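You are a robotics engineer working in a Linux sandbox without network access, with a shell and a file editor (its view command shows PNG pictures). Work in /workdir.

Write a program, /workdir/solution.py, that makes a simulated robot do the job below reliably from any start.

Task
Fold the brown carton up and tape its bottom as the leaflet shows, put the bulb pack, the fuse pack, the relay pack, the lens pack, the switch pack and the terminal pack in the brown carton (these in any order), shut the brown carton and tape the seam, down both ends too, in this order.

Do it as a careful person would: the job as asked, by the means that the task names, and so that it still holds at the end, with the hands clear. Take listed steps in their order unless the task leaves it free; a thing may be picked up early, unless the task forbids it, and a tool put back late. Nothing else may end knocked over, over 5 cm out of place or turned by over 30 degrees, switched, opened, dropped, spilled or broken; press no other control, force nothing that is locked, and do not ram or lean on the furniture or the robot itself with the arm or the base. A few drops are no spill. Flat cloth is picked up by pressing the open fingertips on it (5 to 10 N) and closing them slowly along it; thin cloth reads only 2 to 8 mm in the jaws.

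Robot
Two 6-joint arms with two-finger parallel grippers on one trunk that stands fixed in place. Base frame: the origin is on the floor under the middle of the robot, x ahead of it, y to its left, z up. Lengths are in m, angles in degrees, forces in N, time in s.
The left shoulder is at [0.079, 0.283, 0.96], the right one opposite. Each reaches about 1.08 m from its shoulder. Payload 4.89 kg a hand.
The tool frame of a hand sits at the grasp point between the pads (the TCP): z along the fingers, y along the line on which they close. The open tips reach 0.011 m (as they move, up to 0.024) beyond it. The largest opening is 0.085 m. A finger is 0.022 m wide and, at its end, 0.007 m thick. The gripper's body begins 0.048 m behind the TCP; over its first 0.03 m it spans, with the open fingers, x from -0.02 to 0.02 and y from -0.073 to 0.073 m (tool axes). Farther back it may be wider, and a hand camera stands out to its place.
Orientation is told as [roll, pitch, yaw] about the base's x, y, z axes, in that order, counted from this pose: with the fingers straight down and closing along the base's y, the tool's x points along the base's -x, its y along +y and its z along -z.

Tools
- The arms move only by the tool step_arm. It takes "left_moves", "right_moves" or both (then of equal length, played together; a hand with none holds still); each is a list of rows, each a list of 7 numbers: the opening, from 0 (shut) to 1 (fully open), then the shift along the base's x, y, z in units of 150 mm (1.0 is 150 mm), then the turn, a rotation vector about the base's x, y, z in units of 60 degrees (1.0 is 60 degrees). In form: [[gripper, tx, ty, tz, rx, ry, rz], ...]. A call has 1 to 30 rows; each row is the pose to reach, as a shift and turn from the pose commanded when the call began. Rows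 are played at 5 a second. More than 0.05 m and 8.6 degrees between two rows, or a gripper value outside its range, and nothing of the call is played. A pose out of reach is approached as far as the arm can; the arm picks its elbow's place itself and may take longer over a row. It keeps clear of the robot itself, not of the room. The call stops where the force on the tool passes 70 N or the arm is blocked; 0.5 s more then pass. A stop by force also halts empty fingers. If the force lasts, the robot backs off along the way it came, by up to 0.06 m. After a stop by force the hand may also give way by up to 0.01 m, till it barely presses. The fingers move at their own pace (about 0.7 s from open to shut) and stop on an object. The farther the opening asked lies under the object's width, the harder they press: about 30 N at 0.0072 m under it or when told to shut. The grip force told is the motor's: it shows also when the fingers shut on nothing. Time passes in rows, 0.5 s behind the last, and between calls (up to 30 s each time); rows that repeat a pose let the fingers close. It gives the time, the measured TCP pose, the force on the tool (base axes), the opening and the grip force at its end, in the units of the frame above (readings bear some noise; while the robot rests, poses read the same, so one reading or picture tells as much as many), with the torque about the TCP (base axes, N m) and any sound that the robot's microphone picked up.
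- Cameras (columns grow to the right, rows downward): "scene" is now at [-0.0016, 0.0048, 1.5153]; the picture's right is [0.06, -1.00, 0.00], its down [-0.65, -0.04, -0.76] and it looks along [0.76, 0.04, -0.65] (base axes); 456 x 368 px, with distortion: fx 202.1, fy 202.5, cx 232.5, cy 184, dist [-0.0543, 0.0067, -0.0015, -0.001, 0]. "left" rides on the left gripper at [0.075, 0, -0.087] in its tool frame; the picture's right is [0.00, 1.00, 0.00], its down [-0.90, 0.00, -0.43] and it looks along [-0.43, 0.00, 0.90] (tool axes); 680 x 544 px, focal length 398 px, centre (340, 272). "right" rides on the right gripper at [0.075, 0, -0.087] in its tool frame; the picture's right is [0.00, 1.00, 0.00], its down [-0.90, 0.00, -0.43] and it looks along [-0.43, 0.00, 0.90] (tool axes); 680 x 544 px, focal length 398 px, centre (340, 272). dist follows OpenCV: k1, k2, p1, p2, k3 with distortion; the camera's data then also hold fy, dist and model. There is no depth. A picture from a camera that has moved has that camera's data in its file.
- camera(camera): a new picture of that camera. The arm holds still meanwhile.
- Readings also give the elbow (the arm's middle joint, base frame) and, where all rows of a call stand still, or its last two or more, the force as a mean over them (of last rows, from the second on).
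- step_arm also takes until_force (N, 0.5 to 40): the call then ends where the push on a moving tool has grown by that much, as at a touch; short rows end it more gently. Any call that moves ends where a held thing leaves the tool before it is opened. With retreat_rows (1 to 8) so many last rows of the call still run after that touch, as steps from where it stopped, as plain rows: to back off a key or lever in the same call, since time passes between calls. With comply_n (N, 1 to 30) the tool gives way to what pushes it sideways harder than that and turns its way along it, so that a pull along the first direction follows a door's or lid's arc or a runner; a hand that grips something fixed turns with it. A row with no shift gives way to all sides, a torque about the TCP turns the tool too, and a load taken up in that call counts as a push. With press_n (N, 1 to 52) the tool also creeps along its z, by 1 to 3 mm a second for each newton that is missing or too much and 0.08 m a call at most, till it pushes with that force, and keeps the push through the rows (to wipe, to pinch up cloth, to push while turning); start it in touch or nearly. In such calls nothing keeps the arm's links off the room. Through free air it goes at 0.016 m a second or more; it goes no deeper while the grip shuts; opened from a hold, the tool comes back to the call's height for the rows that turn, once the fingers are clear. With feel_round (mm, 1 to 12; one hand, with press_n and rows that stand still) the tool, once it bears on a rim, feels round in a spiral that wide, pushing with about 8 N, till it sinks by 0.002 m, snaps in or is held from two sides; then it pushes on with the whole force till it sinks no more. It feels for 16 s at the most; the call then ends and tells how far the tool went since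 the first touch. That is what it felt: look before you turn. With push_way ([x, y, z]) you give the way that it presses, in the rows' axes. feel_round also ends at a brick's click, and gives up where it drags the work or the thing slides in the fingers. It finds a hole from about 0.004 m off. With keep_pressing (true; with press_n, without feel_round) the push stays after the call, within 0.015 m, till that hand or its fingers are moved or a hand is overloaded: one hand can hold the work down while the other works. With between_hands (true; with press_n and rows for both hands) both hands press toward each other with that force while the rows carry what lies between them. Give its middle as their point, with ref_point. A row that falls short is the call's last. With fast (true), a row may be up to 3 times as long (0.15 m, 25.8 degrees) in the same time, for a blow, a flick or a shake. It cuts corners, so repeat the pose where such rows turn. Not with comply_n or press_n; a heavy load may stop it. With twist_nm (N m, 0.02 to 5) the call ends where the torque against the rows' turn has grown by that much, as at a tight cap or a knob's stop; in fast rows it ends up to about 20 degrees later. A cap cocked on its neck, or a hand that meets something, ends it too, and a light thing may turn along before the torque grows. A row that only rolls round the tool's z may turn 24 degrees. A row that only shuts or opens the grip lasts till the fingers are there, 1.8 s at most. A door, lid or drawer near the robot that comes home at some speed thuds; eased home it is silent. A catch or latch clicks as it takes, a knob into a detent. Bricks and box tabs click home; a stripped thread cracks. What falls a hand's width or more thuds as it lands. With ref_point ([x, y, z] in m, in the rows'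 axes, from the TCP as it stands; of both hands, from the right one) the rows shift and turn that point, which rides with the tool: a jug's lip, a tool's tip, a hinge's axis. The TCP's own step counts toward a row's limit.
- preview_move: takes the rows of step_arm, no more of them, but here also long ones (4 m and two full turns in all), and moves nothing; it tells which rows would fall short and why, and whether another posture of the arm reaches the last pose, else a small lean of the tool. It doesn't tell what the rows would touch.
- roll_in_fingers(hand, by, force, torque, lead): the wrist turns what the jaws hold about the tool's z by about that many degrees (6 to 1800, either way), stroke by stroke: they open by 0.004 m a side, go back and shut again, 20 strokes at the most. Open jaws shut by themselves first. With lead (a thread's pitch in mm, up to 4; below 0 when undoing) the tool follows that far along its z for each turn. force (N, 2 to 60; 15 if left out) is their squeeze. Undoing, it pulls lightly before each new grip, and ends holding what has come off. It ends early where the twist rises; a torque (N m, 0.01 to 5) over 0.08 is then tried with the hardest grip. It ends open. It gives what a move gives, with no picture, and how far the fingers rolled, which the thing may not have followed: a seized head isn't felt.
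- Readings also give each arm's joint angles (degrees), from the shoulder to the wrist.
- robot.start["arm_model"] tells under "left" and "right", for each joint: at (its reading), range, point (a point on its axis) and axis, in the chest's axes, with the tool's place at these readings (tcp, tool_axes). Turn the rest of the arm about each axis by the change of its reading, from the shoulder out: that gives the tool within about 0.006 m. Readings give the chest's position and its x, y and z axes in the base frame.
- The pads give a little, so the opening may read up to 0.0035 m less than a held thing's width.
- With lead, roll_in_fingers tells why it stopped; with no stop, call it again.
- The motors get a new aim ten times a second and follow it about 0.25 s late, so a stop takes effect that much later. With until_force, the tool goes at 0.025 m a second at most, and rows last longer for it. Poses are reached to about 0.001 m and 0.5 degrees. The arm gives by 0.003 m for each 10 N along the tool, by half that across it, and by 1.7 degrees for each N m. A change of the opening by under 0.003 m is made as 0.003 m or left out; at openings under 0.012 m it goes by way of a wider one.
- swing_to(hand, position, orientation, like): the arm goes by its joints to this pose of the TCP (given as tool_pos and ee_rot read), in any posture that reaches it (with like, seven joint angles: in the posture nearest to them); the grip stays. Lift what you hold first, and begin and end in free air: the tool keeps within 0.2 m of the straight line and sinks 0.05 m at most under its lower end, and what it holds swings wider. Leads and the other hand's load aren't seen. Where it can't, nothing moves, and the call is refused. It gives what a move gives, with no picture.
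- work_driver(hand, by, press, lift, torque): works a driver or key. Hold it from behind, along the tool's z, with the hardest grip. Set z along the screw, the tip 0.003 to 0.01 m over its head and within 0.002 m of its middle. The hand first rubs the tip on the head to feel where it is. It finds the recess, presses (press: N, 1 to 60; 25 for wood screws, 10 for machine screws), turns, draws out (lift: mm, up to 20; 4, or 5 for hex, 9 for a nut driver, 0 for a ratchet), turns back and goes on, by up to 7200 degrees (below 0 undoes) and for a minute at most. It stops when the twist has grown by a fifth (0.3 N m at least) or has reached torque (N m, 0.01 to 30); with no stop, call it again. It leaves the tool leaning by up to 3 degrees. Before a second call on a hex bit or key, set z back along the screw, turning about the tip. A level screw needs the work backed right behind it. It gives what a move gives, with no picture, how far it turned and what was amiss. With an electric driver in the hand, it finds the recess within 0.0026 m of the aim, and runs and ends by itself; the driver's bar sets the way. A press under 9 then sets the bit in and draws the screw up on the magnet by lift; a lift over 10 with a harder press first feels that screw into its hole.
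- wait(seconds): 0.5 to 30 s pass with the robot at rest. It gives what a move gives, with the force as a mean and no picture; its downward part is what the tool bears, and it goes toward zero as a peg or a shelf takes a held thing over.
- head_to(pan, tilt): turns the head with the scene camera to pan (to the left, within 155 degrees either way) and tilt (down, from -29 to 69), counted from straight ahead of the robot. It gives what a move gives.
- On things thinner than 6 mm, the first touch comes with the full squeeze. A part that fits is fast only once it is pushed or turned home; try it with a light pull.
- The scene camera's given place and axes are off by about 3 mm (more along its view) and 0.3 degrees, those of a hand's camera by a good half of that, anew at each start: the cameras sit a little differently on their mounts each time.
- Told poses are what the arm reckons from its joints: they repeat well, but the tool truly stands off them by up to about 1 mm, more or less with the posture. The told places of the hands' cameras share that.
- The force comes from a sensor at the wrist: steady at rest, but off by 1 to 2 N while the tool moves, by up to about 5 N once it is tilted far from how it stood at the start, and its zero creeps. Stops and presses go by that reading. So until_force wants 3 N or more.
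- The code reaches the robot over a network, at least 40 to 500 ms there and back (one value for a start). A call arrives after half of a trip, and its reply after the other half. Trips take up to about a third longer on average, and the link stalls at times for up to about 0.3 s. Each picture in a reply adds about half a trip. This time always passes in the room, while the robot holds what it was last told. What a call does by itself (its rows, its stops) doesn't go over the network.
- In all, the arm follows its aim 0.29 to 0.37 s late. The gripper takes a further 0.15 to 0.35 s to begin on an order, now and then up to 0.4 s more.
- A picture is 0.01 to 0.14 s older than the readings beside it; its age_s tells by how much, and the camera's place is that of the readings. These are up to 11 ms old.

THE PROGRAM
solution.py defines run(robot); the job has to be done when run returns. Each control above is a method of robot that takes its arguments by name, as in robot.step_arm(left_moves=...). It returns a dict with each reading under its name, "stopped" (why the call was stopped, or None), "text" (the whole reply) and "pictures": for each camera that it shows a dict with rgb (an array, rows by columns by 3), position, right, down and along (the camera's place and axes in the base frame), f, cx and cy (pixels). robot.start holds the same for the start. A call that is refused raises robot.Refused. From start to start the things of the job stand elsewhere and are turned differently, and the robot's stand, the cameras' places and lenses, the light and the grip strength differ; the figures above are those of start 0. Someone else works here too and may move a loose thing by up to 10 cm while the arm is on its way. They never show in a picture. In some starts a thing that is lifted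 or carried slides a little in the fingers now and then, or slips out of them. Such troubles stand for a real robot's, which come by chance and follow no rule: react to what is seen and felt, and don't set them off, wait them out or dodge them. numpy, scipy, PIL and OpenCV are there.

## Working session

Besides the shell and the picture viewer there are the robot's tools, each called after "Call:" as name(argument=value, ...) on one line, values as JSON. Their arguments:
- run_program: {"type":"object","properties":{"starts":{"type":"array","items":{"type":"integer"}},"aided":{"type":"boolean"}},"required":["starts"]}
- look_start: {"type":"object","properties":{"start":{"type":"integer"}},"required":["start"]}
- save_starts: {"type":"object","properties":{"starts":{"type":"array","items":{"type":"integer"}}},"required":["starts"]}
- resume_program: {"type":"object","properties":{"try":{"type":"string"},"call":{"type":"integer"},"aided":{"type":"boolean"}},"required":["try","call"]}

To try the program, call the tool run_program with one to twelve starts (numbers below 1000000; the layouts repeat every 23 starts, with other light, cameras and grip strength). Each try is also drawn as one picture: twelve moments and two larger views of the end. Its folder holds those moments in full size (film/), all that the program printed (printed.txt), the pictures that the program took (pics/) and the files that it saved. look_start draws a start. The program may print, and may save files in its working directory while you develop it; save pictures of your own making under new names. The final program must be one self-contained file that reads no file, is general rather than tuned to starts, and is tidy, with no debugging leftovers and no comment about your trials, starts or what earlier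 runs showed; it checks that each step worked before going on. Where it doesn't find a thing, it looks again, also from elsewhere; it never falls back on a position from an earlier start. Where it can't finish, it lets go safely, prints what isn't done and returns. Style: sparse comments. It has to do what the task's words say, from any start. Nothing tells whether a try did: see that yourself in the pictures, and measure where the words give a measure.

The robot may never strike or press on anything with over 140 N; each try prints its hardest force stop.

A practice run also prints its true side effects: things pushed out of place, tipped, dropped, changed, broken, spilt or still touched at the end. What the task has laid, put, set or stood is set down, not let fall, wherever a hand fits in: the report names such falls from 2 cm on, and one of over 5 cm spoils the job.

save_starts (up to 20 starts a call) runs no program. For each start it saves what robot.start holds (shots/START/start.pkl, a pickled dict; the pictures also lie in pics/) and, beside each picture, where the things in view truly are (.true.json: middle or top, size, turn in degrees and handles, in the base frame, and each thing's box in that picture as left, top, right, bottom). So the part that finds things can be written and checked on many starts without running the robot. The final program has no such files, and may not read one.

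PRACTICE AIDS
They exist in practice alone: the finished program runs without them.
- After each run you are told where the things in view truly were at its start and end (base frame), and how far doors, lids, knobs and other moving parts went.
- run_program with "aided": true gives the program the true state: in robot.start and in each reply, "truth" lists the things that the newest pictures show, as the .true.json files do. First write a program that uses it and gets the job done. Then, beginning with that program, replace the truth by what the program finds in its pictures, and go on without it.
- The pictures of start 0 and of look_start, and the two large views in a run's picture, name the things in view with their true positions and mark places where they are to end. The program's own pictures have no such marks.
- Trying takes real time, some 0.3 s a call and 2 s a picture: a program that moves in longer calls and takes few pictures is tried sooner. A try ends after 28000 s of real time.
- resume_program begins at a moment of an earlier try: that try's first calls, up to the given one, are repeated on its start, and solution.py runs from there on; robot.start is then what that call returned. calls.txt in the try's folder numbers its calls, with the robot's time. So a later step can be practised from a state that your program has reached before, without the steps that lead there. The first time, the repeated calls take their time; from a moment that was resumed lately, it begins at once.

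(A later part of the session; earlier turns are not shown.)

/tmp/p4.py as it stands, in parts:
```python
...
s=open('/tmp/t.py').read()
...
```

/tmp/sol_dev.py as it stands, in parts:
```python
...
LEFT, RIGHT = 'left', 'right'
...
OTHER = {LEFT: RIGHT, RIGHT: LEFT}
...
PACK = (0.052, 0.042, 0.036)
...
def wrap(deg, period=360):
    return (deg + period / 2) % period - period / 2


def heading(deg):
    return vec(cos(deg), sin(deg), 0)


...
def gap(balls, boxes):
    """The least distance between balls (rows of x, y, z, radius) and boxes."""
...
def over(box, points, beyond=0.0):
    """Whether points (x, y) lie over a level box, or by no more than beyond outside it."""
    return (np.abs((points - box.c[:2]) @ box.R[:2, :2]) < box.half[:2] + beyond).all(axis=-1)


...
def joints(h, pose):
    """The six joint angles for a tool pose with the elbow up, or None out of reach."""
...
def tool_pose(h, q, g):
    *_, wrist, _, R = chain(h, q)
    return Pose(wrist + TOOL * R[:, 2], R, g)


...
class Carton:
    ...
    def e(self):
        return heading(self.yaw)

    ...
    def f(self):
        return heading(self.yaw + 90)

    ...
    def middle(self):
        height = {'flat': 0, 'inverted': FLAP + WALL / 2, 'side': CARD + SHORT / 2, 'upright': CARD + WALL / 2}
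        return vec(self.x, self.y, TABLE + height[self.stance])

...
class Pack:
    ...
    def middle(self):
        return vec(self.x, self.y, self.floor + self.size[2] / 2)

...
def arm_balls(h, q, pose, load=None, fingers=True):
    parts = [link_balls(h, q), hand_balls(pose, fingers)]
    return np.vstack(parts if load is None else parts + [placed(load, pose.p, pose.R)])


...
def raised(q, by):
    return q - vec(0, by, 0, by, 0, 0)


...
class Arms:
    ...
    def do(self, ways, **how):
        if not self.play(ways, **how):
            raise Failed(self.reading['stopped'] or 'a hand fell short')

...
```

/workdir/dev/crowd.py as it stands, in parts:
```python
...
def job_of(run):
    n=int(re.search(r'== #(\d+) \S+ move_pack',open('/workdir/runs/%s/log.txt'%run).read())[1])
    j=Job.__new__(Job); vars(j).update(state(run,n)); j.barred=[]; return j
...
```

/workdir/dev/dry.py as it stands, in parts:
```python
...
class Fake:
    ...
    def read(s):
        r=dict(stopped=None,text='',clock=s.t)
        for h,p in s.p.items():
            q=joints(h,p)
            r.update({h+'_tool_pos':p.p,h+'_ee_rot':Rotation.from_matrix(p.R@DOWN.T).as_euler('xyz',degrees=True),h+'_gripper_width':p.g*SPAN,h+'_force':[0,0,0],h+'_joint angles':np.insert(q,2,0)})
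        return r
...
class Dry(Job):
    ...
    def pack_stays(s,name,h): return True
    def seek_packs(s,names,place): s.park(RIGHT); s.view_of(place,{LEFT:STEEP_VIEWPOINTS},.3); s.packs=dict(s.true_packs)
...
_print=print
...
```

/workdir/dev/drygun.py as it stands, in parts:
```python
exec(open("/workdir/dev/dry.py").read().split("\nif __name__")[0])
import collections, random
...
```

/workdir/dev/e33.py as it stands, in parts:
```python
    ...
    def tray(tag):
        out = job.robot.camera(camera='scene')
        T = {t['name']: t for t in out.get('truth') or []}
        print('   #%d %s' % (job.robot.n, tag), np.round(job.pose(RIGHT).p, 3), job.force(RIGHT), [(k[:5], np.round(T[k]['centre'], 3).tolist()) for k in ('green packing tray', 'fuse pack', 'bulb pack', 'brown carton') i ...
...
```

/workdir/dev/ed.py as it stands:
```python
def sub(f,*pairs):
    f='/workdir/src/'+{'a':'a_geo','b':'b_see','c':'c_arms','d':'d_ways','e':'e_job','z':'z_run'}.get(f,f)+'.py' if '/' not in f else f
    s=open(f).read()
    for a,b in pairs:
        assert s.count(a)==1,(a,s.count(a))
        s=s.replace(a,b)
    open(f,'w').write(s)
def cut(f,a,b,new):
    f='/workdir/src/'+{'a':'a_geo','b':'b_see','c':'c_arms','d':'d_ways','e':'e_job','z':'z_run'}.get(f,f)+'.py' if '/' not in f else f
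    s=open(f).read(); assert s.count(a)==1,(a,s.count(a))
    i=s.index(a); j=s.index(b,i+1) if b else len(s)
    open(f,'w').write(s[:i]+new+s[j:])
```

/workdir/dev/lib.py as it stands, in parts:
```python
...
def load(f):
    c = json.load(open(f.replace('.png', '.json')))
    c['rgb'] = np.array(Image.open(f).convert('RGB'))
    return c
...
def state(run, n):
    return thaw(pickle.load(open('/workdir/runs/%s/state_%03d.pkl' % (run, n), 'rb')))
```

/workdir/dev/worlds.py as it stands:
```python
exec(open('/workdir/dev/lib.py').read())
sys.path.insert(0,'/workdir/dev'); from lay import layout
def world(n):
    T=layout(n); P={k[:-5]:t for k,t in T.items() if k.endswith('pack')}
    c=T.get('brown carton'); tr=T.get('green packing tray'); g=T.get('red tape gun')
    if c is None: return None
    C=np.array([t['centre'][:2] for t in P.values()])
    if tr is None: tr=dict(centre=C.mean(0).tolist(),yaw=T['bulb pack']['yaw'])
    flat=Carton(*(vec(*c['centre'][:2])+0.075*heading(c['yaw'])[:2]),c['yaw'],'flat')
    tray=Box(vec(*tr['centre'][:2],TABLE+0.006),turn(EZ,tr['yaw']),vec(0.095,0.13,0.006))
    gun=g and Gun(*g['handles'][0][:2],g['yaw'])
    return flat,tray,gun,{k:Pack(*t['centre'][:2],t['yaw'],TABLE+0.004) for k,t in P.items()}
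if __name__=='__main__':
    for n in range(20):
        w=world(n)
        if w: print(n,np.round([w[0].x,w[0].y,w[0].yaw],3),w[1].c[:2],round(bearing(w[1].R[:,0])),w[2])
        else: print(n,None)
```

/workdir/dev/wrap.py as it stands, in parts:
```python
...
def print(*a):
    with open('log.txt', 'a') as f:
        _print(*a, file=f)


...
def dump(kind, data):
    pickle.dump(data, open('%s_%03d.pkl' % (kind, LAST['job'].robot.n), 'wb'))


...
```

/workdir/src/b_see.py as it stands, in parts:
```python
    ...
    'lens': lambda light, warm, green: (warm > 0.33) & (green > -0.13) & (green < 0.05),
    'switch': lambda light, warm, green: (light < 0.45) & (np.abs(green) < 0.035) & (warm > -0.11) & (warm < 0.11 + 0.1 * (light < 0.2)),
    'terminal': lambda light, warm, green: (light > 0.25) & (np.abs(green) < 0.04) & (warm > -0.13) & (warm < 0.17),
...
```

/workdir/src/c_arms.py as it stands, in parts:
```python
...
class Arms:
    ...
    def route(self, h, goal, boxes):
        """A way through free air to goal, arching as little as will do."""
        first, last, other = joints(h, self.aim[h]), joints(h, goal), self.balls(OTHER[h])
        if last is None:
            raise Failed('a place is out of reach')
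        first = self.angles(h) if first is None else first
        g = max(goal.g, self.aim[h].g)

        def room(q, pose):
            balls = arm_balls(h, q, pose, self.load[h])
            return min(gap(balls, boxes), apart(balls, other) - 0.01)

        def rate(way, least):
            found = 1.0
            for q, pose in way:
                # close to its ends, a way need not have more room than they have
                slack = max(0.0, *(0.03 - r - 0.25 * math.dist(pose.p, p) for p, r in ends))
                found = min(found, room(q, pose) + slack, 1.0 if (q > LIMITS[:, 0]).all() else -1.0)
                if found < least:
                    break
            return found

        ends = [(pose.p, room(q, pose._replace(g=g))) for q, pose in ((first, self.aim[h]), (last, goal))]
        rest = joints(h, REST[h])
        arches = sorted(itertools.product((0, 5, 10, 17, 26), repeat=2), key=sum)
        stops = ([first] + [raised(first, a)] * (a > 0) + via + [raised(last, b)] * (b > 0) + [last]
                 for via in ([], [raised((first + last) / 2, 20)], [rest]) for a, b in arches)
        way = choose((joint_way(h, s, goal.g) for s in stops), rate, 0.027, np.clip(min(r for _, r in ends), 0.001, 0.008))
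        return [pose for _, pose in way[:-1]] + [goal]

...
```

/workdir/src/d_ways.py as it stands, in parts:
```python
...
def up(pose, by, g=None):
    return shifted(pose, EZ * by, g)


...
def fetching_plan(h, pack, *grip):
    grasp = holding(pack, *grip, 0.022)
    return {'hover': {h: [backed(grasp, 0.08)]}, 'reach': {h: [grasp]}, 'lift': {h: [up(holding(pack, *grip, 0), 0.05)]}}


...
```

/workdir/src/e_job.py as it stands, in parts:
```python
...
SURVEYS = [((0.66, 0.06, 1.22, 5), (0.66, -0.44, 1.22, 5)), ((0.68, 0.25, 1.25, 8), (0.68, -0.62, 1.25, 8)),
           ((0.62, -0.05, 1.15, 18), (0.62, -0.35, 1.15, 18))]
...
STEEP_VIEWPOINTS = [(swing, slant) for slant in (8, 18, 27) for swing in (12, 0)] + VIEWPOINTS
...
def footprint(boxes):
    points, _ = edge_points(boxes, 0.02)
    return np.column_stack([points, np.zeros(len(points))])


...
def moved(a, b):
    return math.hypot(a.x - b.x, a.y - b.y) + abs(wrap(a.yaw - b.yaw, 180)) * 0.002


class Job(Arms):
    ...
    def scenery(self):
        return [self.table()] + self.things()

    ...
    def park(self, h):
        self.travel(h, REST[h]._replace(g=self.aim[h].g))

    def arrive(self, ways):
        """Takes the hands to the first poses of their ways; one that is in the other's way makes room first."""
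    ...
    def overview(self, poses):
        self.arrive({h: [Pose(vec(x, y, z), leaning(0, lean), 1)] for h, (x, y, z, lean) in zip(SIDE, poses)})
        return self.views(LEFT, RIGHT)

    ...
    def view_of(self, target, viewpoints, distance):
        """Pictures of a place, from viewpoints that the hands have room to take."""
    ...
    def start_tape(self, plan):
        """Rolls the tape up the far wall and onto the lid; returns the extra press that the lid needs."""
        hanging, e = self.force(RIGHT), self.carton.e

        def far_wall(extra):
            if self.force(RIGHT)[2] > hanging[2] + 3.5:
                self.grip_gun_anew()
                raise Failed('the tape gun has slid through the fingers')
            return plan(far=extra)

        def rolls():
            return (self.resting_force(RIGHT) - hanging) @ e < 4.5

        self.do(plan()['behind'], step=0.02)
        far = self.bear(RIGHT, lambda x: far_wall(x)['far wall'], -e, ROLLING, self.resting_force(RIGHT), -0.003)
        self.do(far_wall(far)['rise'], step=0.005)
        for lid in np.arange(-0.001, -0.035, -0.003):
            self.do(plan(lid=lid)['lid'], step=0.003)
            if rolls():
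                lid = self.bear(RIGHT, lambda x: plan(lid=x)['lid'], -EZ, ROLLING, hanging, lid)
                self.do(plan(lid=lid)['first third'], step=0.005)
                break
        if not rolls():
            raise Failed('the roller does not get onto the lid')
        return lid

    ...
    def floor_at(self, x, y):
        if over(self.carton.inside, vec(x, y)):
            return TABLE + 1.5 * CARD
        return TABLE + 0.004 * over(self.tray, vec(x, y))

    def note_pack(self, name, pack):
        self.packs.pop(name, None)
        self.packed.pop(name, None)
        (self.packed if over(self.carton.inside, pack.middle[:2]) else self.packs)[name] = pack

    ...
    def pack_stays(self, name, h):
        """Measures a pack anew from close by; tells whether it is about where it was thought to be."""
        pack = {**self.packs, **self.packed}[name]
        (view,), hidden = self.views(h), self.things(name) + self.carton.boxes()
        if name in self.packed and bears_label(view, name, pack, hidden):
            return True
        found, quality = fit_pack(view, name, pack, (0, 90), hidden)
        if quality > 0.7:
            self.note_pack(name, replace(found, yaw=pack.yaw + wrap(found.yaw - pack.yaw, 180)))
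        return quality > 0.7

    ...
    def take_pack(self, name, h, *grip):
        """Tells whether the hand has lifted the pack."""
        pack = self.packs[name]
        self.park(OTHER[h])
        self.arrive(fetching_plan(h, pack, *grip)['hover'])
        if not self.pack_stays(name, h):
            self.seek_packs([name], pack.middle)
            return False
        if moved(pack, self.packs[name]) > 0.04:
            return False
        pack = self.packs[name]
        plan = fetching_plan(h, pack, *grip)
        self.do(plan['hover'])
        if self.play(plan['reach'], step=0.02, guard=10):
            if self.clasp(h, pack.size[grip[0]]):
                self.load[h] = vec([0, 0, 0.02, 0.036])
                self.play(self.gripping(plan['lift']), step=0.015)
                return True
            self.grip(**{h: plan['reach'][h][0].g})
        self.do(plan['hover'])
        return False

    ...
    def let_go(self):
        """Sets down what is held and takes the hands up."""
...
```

View /tmp/m.png

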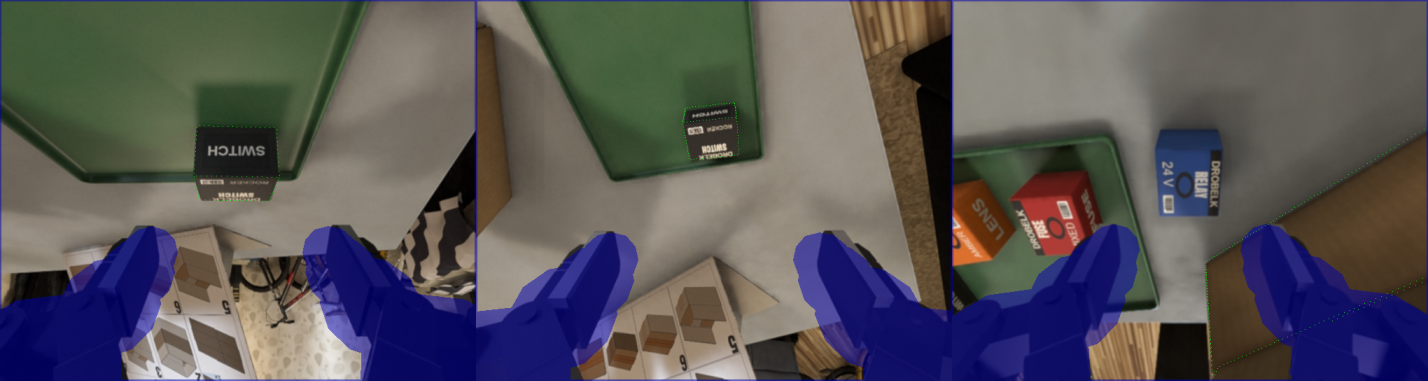

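```bash
cd /workdir && cat > /tmp/r.py <<'EOF'
exec(open('/workdir/dev/lib.py').read())
def job_of(run,n):
    j=Job.__new__(Job); vars(j).update(state(run,n)); return j
j=job_of('064_start54',303); h=RIGHT
boxes=j.scenery()+j.carton.boxes(); first=joints(h,j.aim[h])
for a in (0,2,5,10,17,26):
    q=raised(first,a); p=tool_pose(h,q,0.5); B=arm_balls(h,q,p,j.load[h])
    g=[gap(B,[b]) for b in boxes]; k=int(np.argmin(g)); print(a,p.p,k,len(boxes),round(g[k],4),int(np.argmin([gap(b[None],[boxes[k]]) for b in B])),len(B))
for z in (0.03,0.06,0.1,0.15):
    p=up(j.aim[h],z); q=joints(h,p); print(z,gap(arm_balls(h,q,p,j.load[h]),boxes))
print(j.aim[LEFT].p)
EOF
python3 /tmp/r.py
```

```text
0 [ 0.8358 -0.028   0.8069] 18 19 0.0081 26 39
2 [ 0.8321 -0.0292  0.8342] 18 19 0.0098 30 39
5 [ 0.8248 -0.0314  0.8747] 18 19 0.0099 38 39
10 [ 0.8083 -0.0366  0.9413] 18 19 0.0103 38 39
17 [ 0.7759 -0.0468  1.0313] 18 19 0.0931 38 39
26 [ 0.7194 -0.0645  1.1399] 12 19 0.1926 38 39
0.03 0.013121874884490067
0.06 0.02064098779929882
0.1 0.013073394601155516Traceback (most recent call last):
  File "/tmp/r.py", line 10, in <module>
    p=up(j.aim[h],z); q=joints(h,p); print(z,gap(arm_balls(h,q,p,j.load[h]),boxes))
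                                                 ~~~~~~~~~^^^^^^^^^^^^^^^^^
  File "/workdir/src/c_arms.py", line 14, in arm_balls
    parts = [link_balls(h, q), hand_balls(pose, fingers)]
             ~~~~~~~~~~^^^^^^
  File "/workdir/src/a_geo.py", line 224, in link_balls
    elbow, end, first, wrist, out, _ = chain(h, q)
                                       ~~~~~^^^^^^
  File "/workdir/src/a_geo.py", line 190, in chain
    ahead, across = heading(-k * q[0]), heading(90 - k * q[0])
                                 ~^^^
TypeError: 'NoneType' object is not subscriptable
```

```bash
cd /workdir && python3 - <<'EOF'
exec(open('/workdir/dev/ed.py').read())
sub('c',(", rate, 0.027, np.clip(min(r for _, r in ends), 0.001, 0.008))",", rate, 0.027)"))
sub('b',("(light < 0.45) & (np.abs(green) < 0.035)","(light < 0.58) & (np.abs(green) < 0.035)"))
sub('e',("""        pack = self.packs[name]
        self.park(OTHER[h])
        self.arrive(fetching_plan(h, pack, *grip)['hover'])
        if not self.pack_stays(name, h):
            self.seek_packs([name], pack.middle)
            return False
        if moved(pack, self.packs[name]) > 0.04:
            return False
        pack = self.packs[name]
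        plan = fetching_plan(h, pack, *grip)
        self.do(plan['hover'])
""","""        planned = self.packs[name]
        self.park(OTHER[h])
        self.arrive(fetching_plan(h, planned, *grip)['hover'])
        if not self.pack_stays(name, h):
            self.seek_packs([name], planned.middle)
            self.park(OTHER[h])
        pack = self.packs.get(name)
        if not pack or pack.size != planned.size or moved(planned, pack) > 0.02:
            return False
        plan = fetching_plan(h, replace(pack, yaw=planned.yaw + wrap(pack.yaw - planned.yaw, 180)), *grip)
        self.arrive(plan['hover'])
"""),
("self.note_pack(name, replace(found, yaw=pack.yaw + wrap(found.yaw - pack.yaw, 180)))","self.note_pack(name, found)"),
("""    def note_pack(self, name, pack):
        self.packs.pop(name, None)
        self.packed.pop(name, None)
""","""    def note_pack(self, name, pack):
        former = self.packs.pop(name, None) or self.packed.pop(name, pack)
        pack = replace(pack, yaw=former.yaw + wrap(pack.yaw - former.yaw, 180))
"""),
("plan = fetching_plan(h, replace(pack, yaw=planned.yaw + wrap(pack.yaw - planned.yaw, 180)), *grip)","plan = fetching_plan(h, pack, *grip)"))
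EOF
sed -n 60,100p dev/dry.py
```

```text
def print(*a,**k):
    if VERB or not str(a[0]).startswith('   '): _print(*a,**k)
def setup(n):
    if n==17:
        W=pickle.load(open('/workdir/dev/worlds.pkl','rb'))[17]; tray=Box(*W[2]); flat=Carton(.85,-.31,-90,'flat'); gun=Gun(*W[4]); packs=world(16)[3]
        packs={k:replace(p,x=p.x+.012,y=p.y+.022) for k,p in packs.items()}
    else: flat,tray,gun,packs=world(n)
    j=Dry(Fake()); j.edge=EDGE[n]; j.end=tray.c[1]+.165; j.tray=tray; j.carton=flat
    j.gun=gun or Gun(j.edge+.115,flat.y-.3-.08*(n==13),10); j.true_packs=packs; j.gun_place=j.gun
    return j
def upright(s):
    s.carton=s.spot=s.work_spot('upright',(0.05,0.035,0.02)); s.carton=replace(s.carton,left=-36,right=-36)
Dry.upright=upright
if __name__=='__main__':
  for n in map(int,sys.argv[2].split(',')) if len(sys.argv)>2 else sorted(EDGE):
    j=setup(n); t0=time.time(); out=[]
    try:
        j.overview(SURVEYS[0])
        for st in sys.argv[1].split(','):
            getattr(j,st)(); out.append('%s(%.2f %.2f %d)'%(st[:4],j.carton.x-j.edge,j.carton.y,j.carton.yaw))
        print(n,'ok',*out[-4:],'t%.0f calls %d cpu %.0f'%(j.robot.t,j.robot.n,time.time()-t0))
        print('  ',{'-'.join(k):v for k,v in NEAR.items() if v[0]<45}); NEAR.clear()
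    except Exception as e:
        print(n,'FAIL',*out[-2:],repr(e)[:120],[f.name+':%d'%f.lineno for f in traceback.extract_tb(e.__traceback__)][1:5])
```

```bash
cd /workdir && cat > dev/fuzz.py <<'EOF'
import sys; ARGS=sys.argv[1:]; sys.argv=sys.argv[:1]
exec(open('/workdir/dev/dry.py').read().split("if __name__")[0])
import re
# fuzz.py seed layouts reps steps
RUNS={}
for d in sorted(glob.glob('/workdir/runs/0[56][346]_*')):
    L=open(d+'/log.txt').read(); m=re.search(r'== #(\d+) \S+ move_pack',L)
    if m: RUNS[int(d.split('start')[1])%23]=(d.split('/')[-1],int(re.search(r'== #(\d+) \S+ stand_carton',L)[1]),int(m[1]))
class Fuzz(Dry):
    def see_carton(s,*a,**k):
        Dry.see_carton(s,*a,**k); c=s.carton
        if not s.packed:
            d=rng.normal(0,0.004,2); s.carton=replace(c,x=c.x+d[0],y=c.y+d[1],yaw=c.yaw+rng.normal(0,1.5))
    def hold_shut(s,plan):
        c=s.carton; d=c.f*rng.uniform(0,0.012); s.carton=replace(c,x=c.x+d[0],y=c.y+d[1]); Dry.hold_shut(s,plan)
    def start_tape(s,plan):
        for k in ('behind','far wall','rise','lid','first third'): s.do(plan()[k])
        return rng.uniform(-0.007,0.004)
    def free_place(s,name,p,far,spin):
        for _ in range(80):
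            d=heading(rng.uniform(0,360))*rng.uniform(0.03,far); x,y=p.x+d[0],p.y+d[1]
            q=replace(p,x=x,y=y,floor=s.floor_at(x,y))
            if spin: q=replace(q,yaw=rng.uniform(0,180),size=tuple(PACK[i] for i in [(0,1,2),(0,1,2),(0,2,1),(1,2,0)][rng.integers(4)]))
            on=[over(s.tray,c[:2],-0.005) for c in footprint(q.boxes())]
            if (all(on) or spin and not any(on)) and x>s.edge+0.03 and y<s.end-0.03 and x<s.edge+.36 and not over(s.carton.inside,q.middle[:2]) and gap(footprint(q.boxes()),[o.boxes()[0] for k,o in s.packs.items() if k!=name]+s.carton.boxes())>(0.002 if spin else 0.01): return q
        return p
    def take_pack(s,name,h,*grip):
        p=s.packs[name]; s.log.append(name[0]+h[0].upper())
        if s.shoves and rng.random()<0.3:
            s.shoves-=1; s.park(OTHER[h]); s.arrive(fetching_plan(h,p,*grip)['hover']); s.packs[name]=s.free_place(name,p,0.1,False); s.log.append('~'); s.seek_packs([name],p.middle); return False
        out=Job.take_pack(s,name,h,*grip)
        if s.slips and rng.random()<0.2:
            s.slips-=1; s.load[h]=None; s.packs[name]=s.free_place(name,p,0.15,True); s.log.append('!'); s.let_go(); s.see_carton(); s.seek_packs([name],s.tray.c); return False
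        return out
    def seek_packs(s,names,place):
        h = LEFT if place[1] > s.carton.y + 0.1 else RIGHT
        s.park(OTHER[h]); s.view_of(place,{h:STEEP_VIEWPOINTS},.3)
        if not s.packs and not s.packed: s.packs=dict(s.true_packs)
    def lift_hand(s,h):
        try: Job.lift_hand(s,h)
        except Failed: pass
seed=int(ARGS[0])
for rep in range(int(ARGS[2])):
  for n in (sorted(RUNS) if ARGS[1]=='all' else map(int,ARGS[1].split(','))):
    rng=np.random.default_rng([seed+rep,n]); run,a,b=RUNS[n]; j=Fuzz(Fake()); st=state(run,a); t0=time.time(); j.log=[]; j.shoves=j.slips=1
    for k in ('edge','end','tray','carton','gun'): setattr(j,k,st[k])
    j.gun_place=j.gun; j.true_packs=state(run,b)['packs']
    try:
        j.overview(SURVEYS[0])
        for step in (ARGS[3] if len(ARGS)>3 else 'fold_up,seal,turn_over,open_wide,pack_up,seal,withdraw').split(','): getattr(j,step)()
        _print(seed+rep,n,'ok cpu %.0f'%(time.time()-t0),{'-'.join(k):v for k,v in NEAR.items() if v[0]<5} or '',flush=True); NEAR.clear()
    except Exception as e:
        _print(seed+rep,n,'FAIL',repr(e)[:70],[f.name+':%d'%f.lineno for f in traceback.extract_tb(e.__traceback__) if 'src' in f.filename][:6],''.join(j.log),'cpu %.0f'%(time.time()-t0),flush=True)
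        pickle.dump({k:v for k,v in vars(j).items() if k!='robot'},open('/tmp/fz_%d_%d.pkl'%(seed+rep,n),'wb'))
EOF
(timeout 560 python3 dev/fuzz.py 100 all 9 > /tmp/f1.txt 2>&1 &) ; timeout 560 python3 dev/fuzz.py 200 all 9 upright,pack_up > /tmp/f2.txt 2>&1; for f in /tmp/f1.txt /tmp/f2.txt; do grep -c " ok " $f; tail -2 $f | cut -c1-200; grep -v " ok " $f | cut -c1-250 | head -20; done
```

```text
0
                                                     ^
SyntaxError: unterminated string literal (detected at line 1)
Traceback (most recent call last):
  File "/workdir/dev/fuzz.py", line 2, in <module>
    exec(open('/workdir/dev/dry.py').read().split("if __name__")[0])
    ~~~~^^^^^^^^^^^^^^^^^^^^^^^^^^^^^^^^^^^^^^^^^^^^^^^^^^^^^^^^^^^^
  File "<string>", line 1
    exec(open('/workdir/dev/worlds.py').read().split("
                                                     ^
SyntaxError: unterminated string literal (detected at line 1)
0
                                                     ^
SyntaxError: unterminated string literal (detected at line 1)
Traceback (most recent call last):
  File "/workdir/dev/fuzz.py", line 2, in <module>
    exec(open('/workdir/dev/dry.py').read().split("if __name__")[0])
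    ~~~~^^^^^^^^^^^^^^^^^^^^^^^^^^^^^^^^^^^^^^^^^^^^^^^^^^^^^^^^^^^^
  File "<string>", line 1
    exec(open('/workdir/dev/worlds.py').read().split("
                                                     ^
SyntaxError: unterminated string literal (detected at line 1)
```

```bash
cd /workdir && ls dev src && wc -l src/* && cat dev/fuzz.py && cat dev/dry.py
```

```text
dev:
base.py
build
crowd.py
dbg.py
dry.py
drygun.py
e1.py
e10.py
e11.py
e12.py
e13.py
e14.py
e15.py
e16.py
e17.py
e18.py
e19.py
e2.py
e20.py
e21.py
e22.py
e23.py
e24.py
e25.py
e26.py
e27.py
e28.py
e29.py
e3.py
e30.py
e31.py
e32.py
e33.py
e34.py
e35.py
e36.py
e37.py
e4.py
e5.py
e6.py
e7.py
e8.py
e9.py
ed.py
fuzz.py
gun.py
kin.py
labels.pkl
lay.py
lib.py
mk
mont.py
odd.py
open1.py
ortho.py
peek.py
sq.py
sv.py
sv2.py
trace.txt
worlds.pkl
worlds.py
wrap.py

src:
a_geo.py
b_see.py
c_arms.py
d_ways.py
e_job.py
z_run.py
   354 src/a_geo.py
   366 src/b_see.py
   194 src/c_arms.py
   368 src/d_ways.py
   877 src/e_job.py
    10 src/z_run.py
  2169 total
import sys; ARGS=sys.argv[1:]; sys.argv=sys.argv[:1]
exec(open('/workdir/dev/dry.py').read().split("if __name__")[0])
import re
# fuzz.py seed layouts reps steps
RUNS={}
for d in sorted(glob.glob('/workdir/runs/0[56][346]_*')):
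    L=open(d+'/log.txt').read(); m=re.search(r'== #(\d+) \S+ move_pack',L)
    if m: RUNS[int(d.split('start')[1])%23]=(d.split('/')[-1],int(re.search(r'== #(\d+) \S+ stand_carton',L)[1]),int(m[1]))
class Fuzz(Dry):
    def see_carton(s,*a,**k):
        Dry.see_carton(s,*a,**k); c=s.carton
        if not s.packed:
            d=rng.normal(0,0.004,2); s.carton=replace(c,x=c.x+d[0],y=c.y+d[1],yaw=c.yaw+rng.normal(0,1.5))
    def hold_shut(s,plan):
        c=s.carton; d=c.f*rng.uniform(0,0.012); s.carton=replace(c,x=c.x+d[0],y=c.y+d[1]); Dry.hold_shut(s,plan)
    def start_tape(s,plan):
        for k in ('behind','far wall','rise','lid','first third'): s.do(plan()[k])
        return rng.uniform(-0.007,0.004)
    def free_place(s,name,p,far,spin):
        for _ in range(80):
            d=heading(rng.uniform(0,360))*rng.uniform(0.03,far); x,y=p.x+d[0],p.y+d[1]
            q=replace(p,x=x,y=y,floor=s.floor_at(x,y))
            if spin: q=replace(q,yaw=rng.uniform(0,180),size=tuple(PACK[i] for i in [(0,1,2),(0,1,2),(0,2,1),(1,2,0)][rng.integers(4)]))
            on=[over(s.tray,c[:2],-0.005) for c in footprint(q.boxes())]
            if (all(on) or spin and not any(on)) and x>s.edge+0.03 and y<s.end-0.03 and x<s.edge+.36 and not over(s.carton.inside,q.middle[:2]) and gap(footprint(q.boxes()),[o.boxes()[0] for k,o in s.packs.items() if k!=name]+s.carton.boxes())>(0.002 if spin else 0.01): return q
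        return p
    def take_pack(s,name,h,*grip):
        p=s.packs[name]; s.log.append(name[0]+h[0].upper())
        if s.shoves and rng.random()<0.3:
            s.shoves-=1; s.park(OTHER[h]); s.arrive(fetching_plan(h,p,*grip)['hover']); s.packs[name]=s.free_place(name,p,0.1,False); s.log.append('~'); s.seek_packs([name],p.middle); return False
        out=Job.take_pack(s,name,h,*grip)
        if s.slips and rng.random()<0.2:
            s.slips-=1; s.load[h]=None; s.packs[name]=s.free_place(name,p,0.15,True); s.log.append('!'); s.let_go(); s.see_carton(); s.seek_packs([name],s.tray.c); return False
        return out
    def seek_packs(s,names,place):
        h = LEFT if place[1] > s.carton.y + 0.1 else RIGHT
        s.park(OTHER[h]); s.view_of(place,{h:STEEP_VIEWPOINTS},.3)
        if not s.packs and not s.packed: s.packs=dict(s.true_packs)
    def lift_hand(s,h):
        try: Job.lift_hand(s,h)
        except Failed: pass
seed=int(ARGS[0])
for rep in range(int(ARGS[2])):
  for n in (sorted(RUNS) if ARGS[1]=='all' else map(int,ARGS[1].split(','))):
    rng=np.random.default_rng([seed+rep,n]); run,a,b=RUNS[n]; j=Fuzz(Fake()); st=state(run,a); t0=time.time(); j.log=[]; j.shoves=j.slips=1
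    for k in ('edge','end','tray','carton','gun'): setattr(j,k,st[k])
    j.gun_place=j.gun; j.true_packs=state(run,b)['packs']
    try:
        j.overview(SURVEYS[0])
        for step in (ARGS[3] if len(ARGS)>3 else 'fold_up,seal,turn_over,open_wide,pack_up,seal,withdraw').split(','): getattr(j,step)()
        _print(seed+rep,n,'ok cpu %.0f'%(time.time()-t0),{'-'.join(k):v for k,v in NEAR.items() if v[0]<5} or '',flush=True); NEAR.clear()
    except Exception as e:
        _print(seed+rep,n,'FAIL',repr(e)[:70],[f.name+':%d'%f.lineno for f in traceback.extract_tb(e.__traceback__) if 'src' in f.filename][:6],''.join(j.log),'cpu %.0f'%(time.time()-t0),flush=True)
        pickle.dump({k:v for k,v in vars(j).items() if k!='robot'},open('/tmp/fz_%d_%d.pkl'%(seed+rep,n),'wb'))
exec(open('/workdir/dev/worlds.py').read().split("if __name__")[0])
import pickle, traceback
EDGE={0:.676,2:.676,6:.676,9:.676,11:.584,12:.584,13:.63,16:.676,17:.676,1:.584,5:.584,7:.676,8:.63,10:.63,14:.676,15:.584,19:.63}
PARTS=dict(fore=slice(0,7),upper=slice(7,12),wrist=slice(12,16),flange=slice(17,20),hand=slice(20,None)); NEAR={}
class Fake:
    Refused=type('Refused',(Exception,),{})
    def __init__(s):
        s.p={LEFT:Pose(vec(.7064,.3743,1.0026),DOWN,1),RIGHT:Pose(vec(.58,-.208,.968),DOWN,1)}; s.t=0; s.n=0; s.start=s.read(); s.bad=[]
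    def read(s):
        r=dict(stopped=None,text='',clock=s.t)
        for h,p in s.p.items():
            q=joints(h,p)
            r.update({h+'_tool_pos':p.p,h+'_ee_rot':Rotation.from_matrix(p.R@DOWN.T).as_euler('xyz',degrees=True),h+'_gripper_width':p.g*SPAN,h+'_force':[0,0,0],h+'_joint angles':np.insert(q,2,0)})
        return r
    def wait(s,seconds): s.t+=seconds; s.n+=1; return s.read()
    def step_arm(s,until_force=None,**m):
        s.n+=1; seq={h:[s.p[h]] for h in SIDE}
        for k,rows in m.items():
            h=k[:-6]; a=b=s.p[h]; assert 1<=len(rows)<=30
            for r in rows:
                c=Pose(a.p+vec(*r[1:4])*.15,Rotation.from_rotvec(np.radians(vec(*r[4:])*60)).as_matrix()@a.R,r[0])
                assert math.dist(b.p,c.p)<=.05 and np.linalg.norm(rotvec(c.R@b.R.T))<=8.6 and 0<=r[0]<=1,(r,)
                q=joints(h,c); q0=joints(h,b)
                if q is None or freedom(q)<-0.031 or (q<LIMITS[:,0]).any() or (q>LIMITS[:,1]).any() or abs(q-q0).max()>100: raise Failed('FAKE reach %s %s %s'%(h,c.p,q))
                b=c; seq[h].append(c)
            s.p[h]=b
        s.t+=len(rows)*.2+.5
        where='/'.join([f.name for f in traceback.extract_stack() if f.filename.endswith('e_job.py')][-2:])
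        for i in range(1,len(rows)+1):
            A,B=(arm_balls(h,joints(h,p),p) for h in SIDE for p in [seq[h][min(i,len(seq[h])-1)]])
            D=np.linalg.norm(A[:,None,:3]-B[None,:,:3],axis=2)-A[:,None,3]-B[None,:,3]; D=np.minimum(D,D.T)
            for ka,a in PARTS.items():
                for kb,b in PARTS.items():
                    if ka<=kb: NEAR[ka,kb]=min(NEAR.get((ka,kb),(999,)),(round(D[a,b].min()*1000),where))
        return s.read()
class Dry(Job):
    def check_pinch(s,*h): pass
    def check_loads(s): pass
    def width(s,h): return .022 if hasattr(s,"aim") and s.aim[h].g==0 and h==RIGHT and not s.packs else Job.width(s,h)
    def clasp(s,h,w): s.grip(**{h:w/SPAN}); return True
    def squeeze(s,h): return 5
    def see_carton(s,free=(),viewpoints=dict.fromkeys(SIDE,VIEWPOINTS),others=()): s.view_of(s.carton.middle+EZ*.02,viewpoints,.42)
    def stays(s,h): return True
    def pack_stays(s,name,h): return True
    def seek_packs(s,names,place): s.park(RIGHT); s.view_of(place,{LEFT:STEEP_VIEWPOINTS},.3); s.packs=dict(s.true_packs)
    def tip_carton(s): s.k=0; Job.tip_carton(s)
    def views(s,*h): return [None]*len(h)
    def bear(s,h,stage,way,force,*a): s.do(stage(0)); return 0
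    def resting_force(s,h): return np.zeros(3)
    def force(s,h):
        s.k=getattr(s,'k',0)+1
        return -SIDE[h]*s.carton.e*10*((s.k-1)//2%2)
bears_label=lambda *a:True
tape_share=lambda *a:1
fit_gun=lambda v,g,far:(g,1)
find_roller=lambda v,e,p,hold:hold
fmt=lambda c:'(%.3f %.3f %d)'%(c.x,c.y,c.yaw)
_print=print
VERB=len(sys.argv)>3
def print(*a,**k):
    if VERB or not str(a[0]).startswith('   '): _print(*a,**k)
def setup(n):
    if n==17:
        W=pickle.load(open('/workdir/dev/worlds.pkl','rb'))[17]; tray=Box(*W[2]); flat=Carton(.85,-.31,-90,'flat'); gun=Gun(*W[4]); packs=world(16)[3]
        packs={k:replace(p,x=p.x+.012,y=p.y+.022) for k,p in packs.items()}
    else: flat,tray,gun,packs=world(n)
    j=Dry(Fake()); j.edge=EDGE[n]; j.end=tray.c[1]+.165; j.tray=tray; j.carton=flat
    j.gun=gun or Gun(j.edge+.115,flat.y-.3-.08*(n==13),10); j.true_packs=packs; j.gun_place=j.gun
    return j
def upright(s):
    s.carton=s.spot=s.work_spot('upright',(0.05,0.035,0.02)); s.carton=replace(s.carton,left=-36,right=-36)
Dry.upright=upright
if __name__=='__main__':
  for n in map(int,sys.argv[2].split(',')) if len(sys.argv)>2 else sorted(EDGE):
    j=setup(n); t0=time.time(); out=[]
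    try:
        j.overview(SURVEYS[0])
        for st in sys.argv[1].split(','):
            getattr(j,st)(); out.append('%s(%.2f %.2f %d)'%(st[:4],j.carton.x-j.edge,j.carton.y,j.carton.yaw))
        print(n,'ok',*out[-4:],'t%.0f calls %d cpu %.0f'%(j.robot.t,j.robot.n,time.time()-t0))
        print('  ',{'-'.join(k):v for k,v in NEAR.items() if v[0]<45}); NEAR.clear()
    except Exception as e:
        print(n,'FAIL',*out[-2:],repr(e)[:120],[f.name+':%d'%f.lineno for f in traceback.extract_tb(e.__traceback__)][1:5])
```

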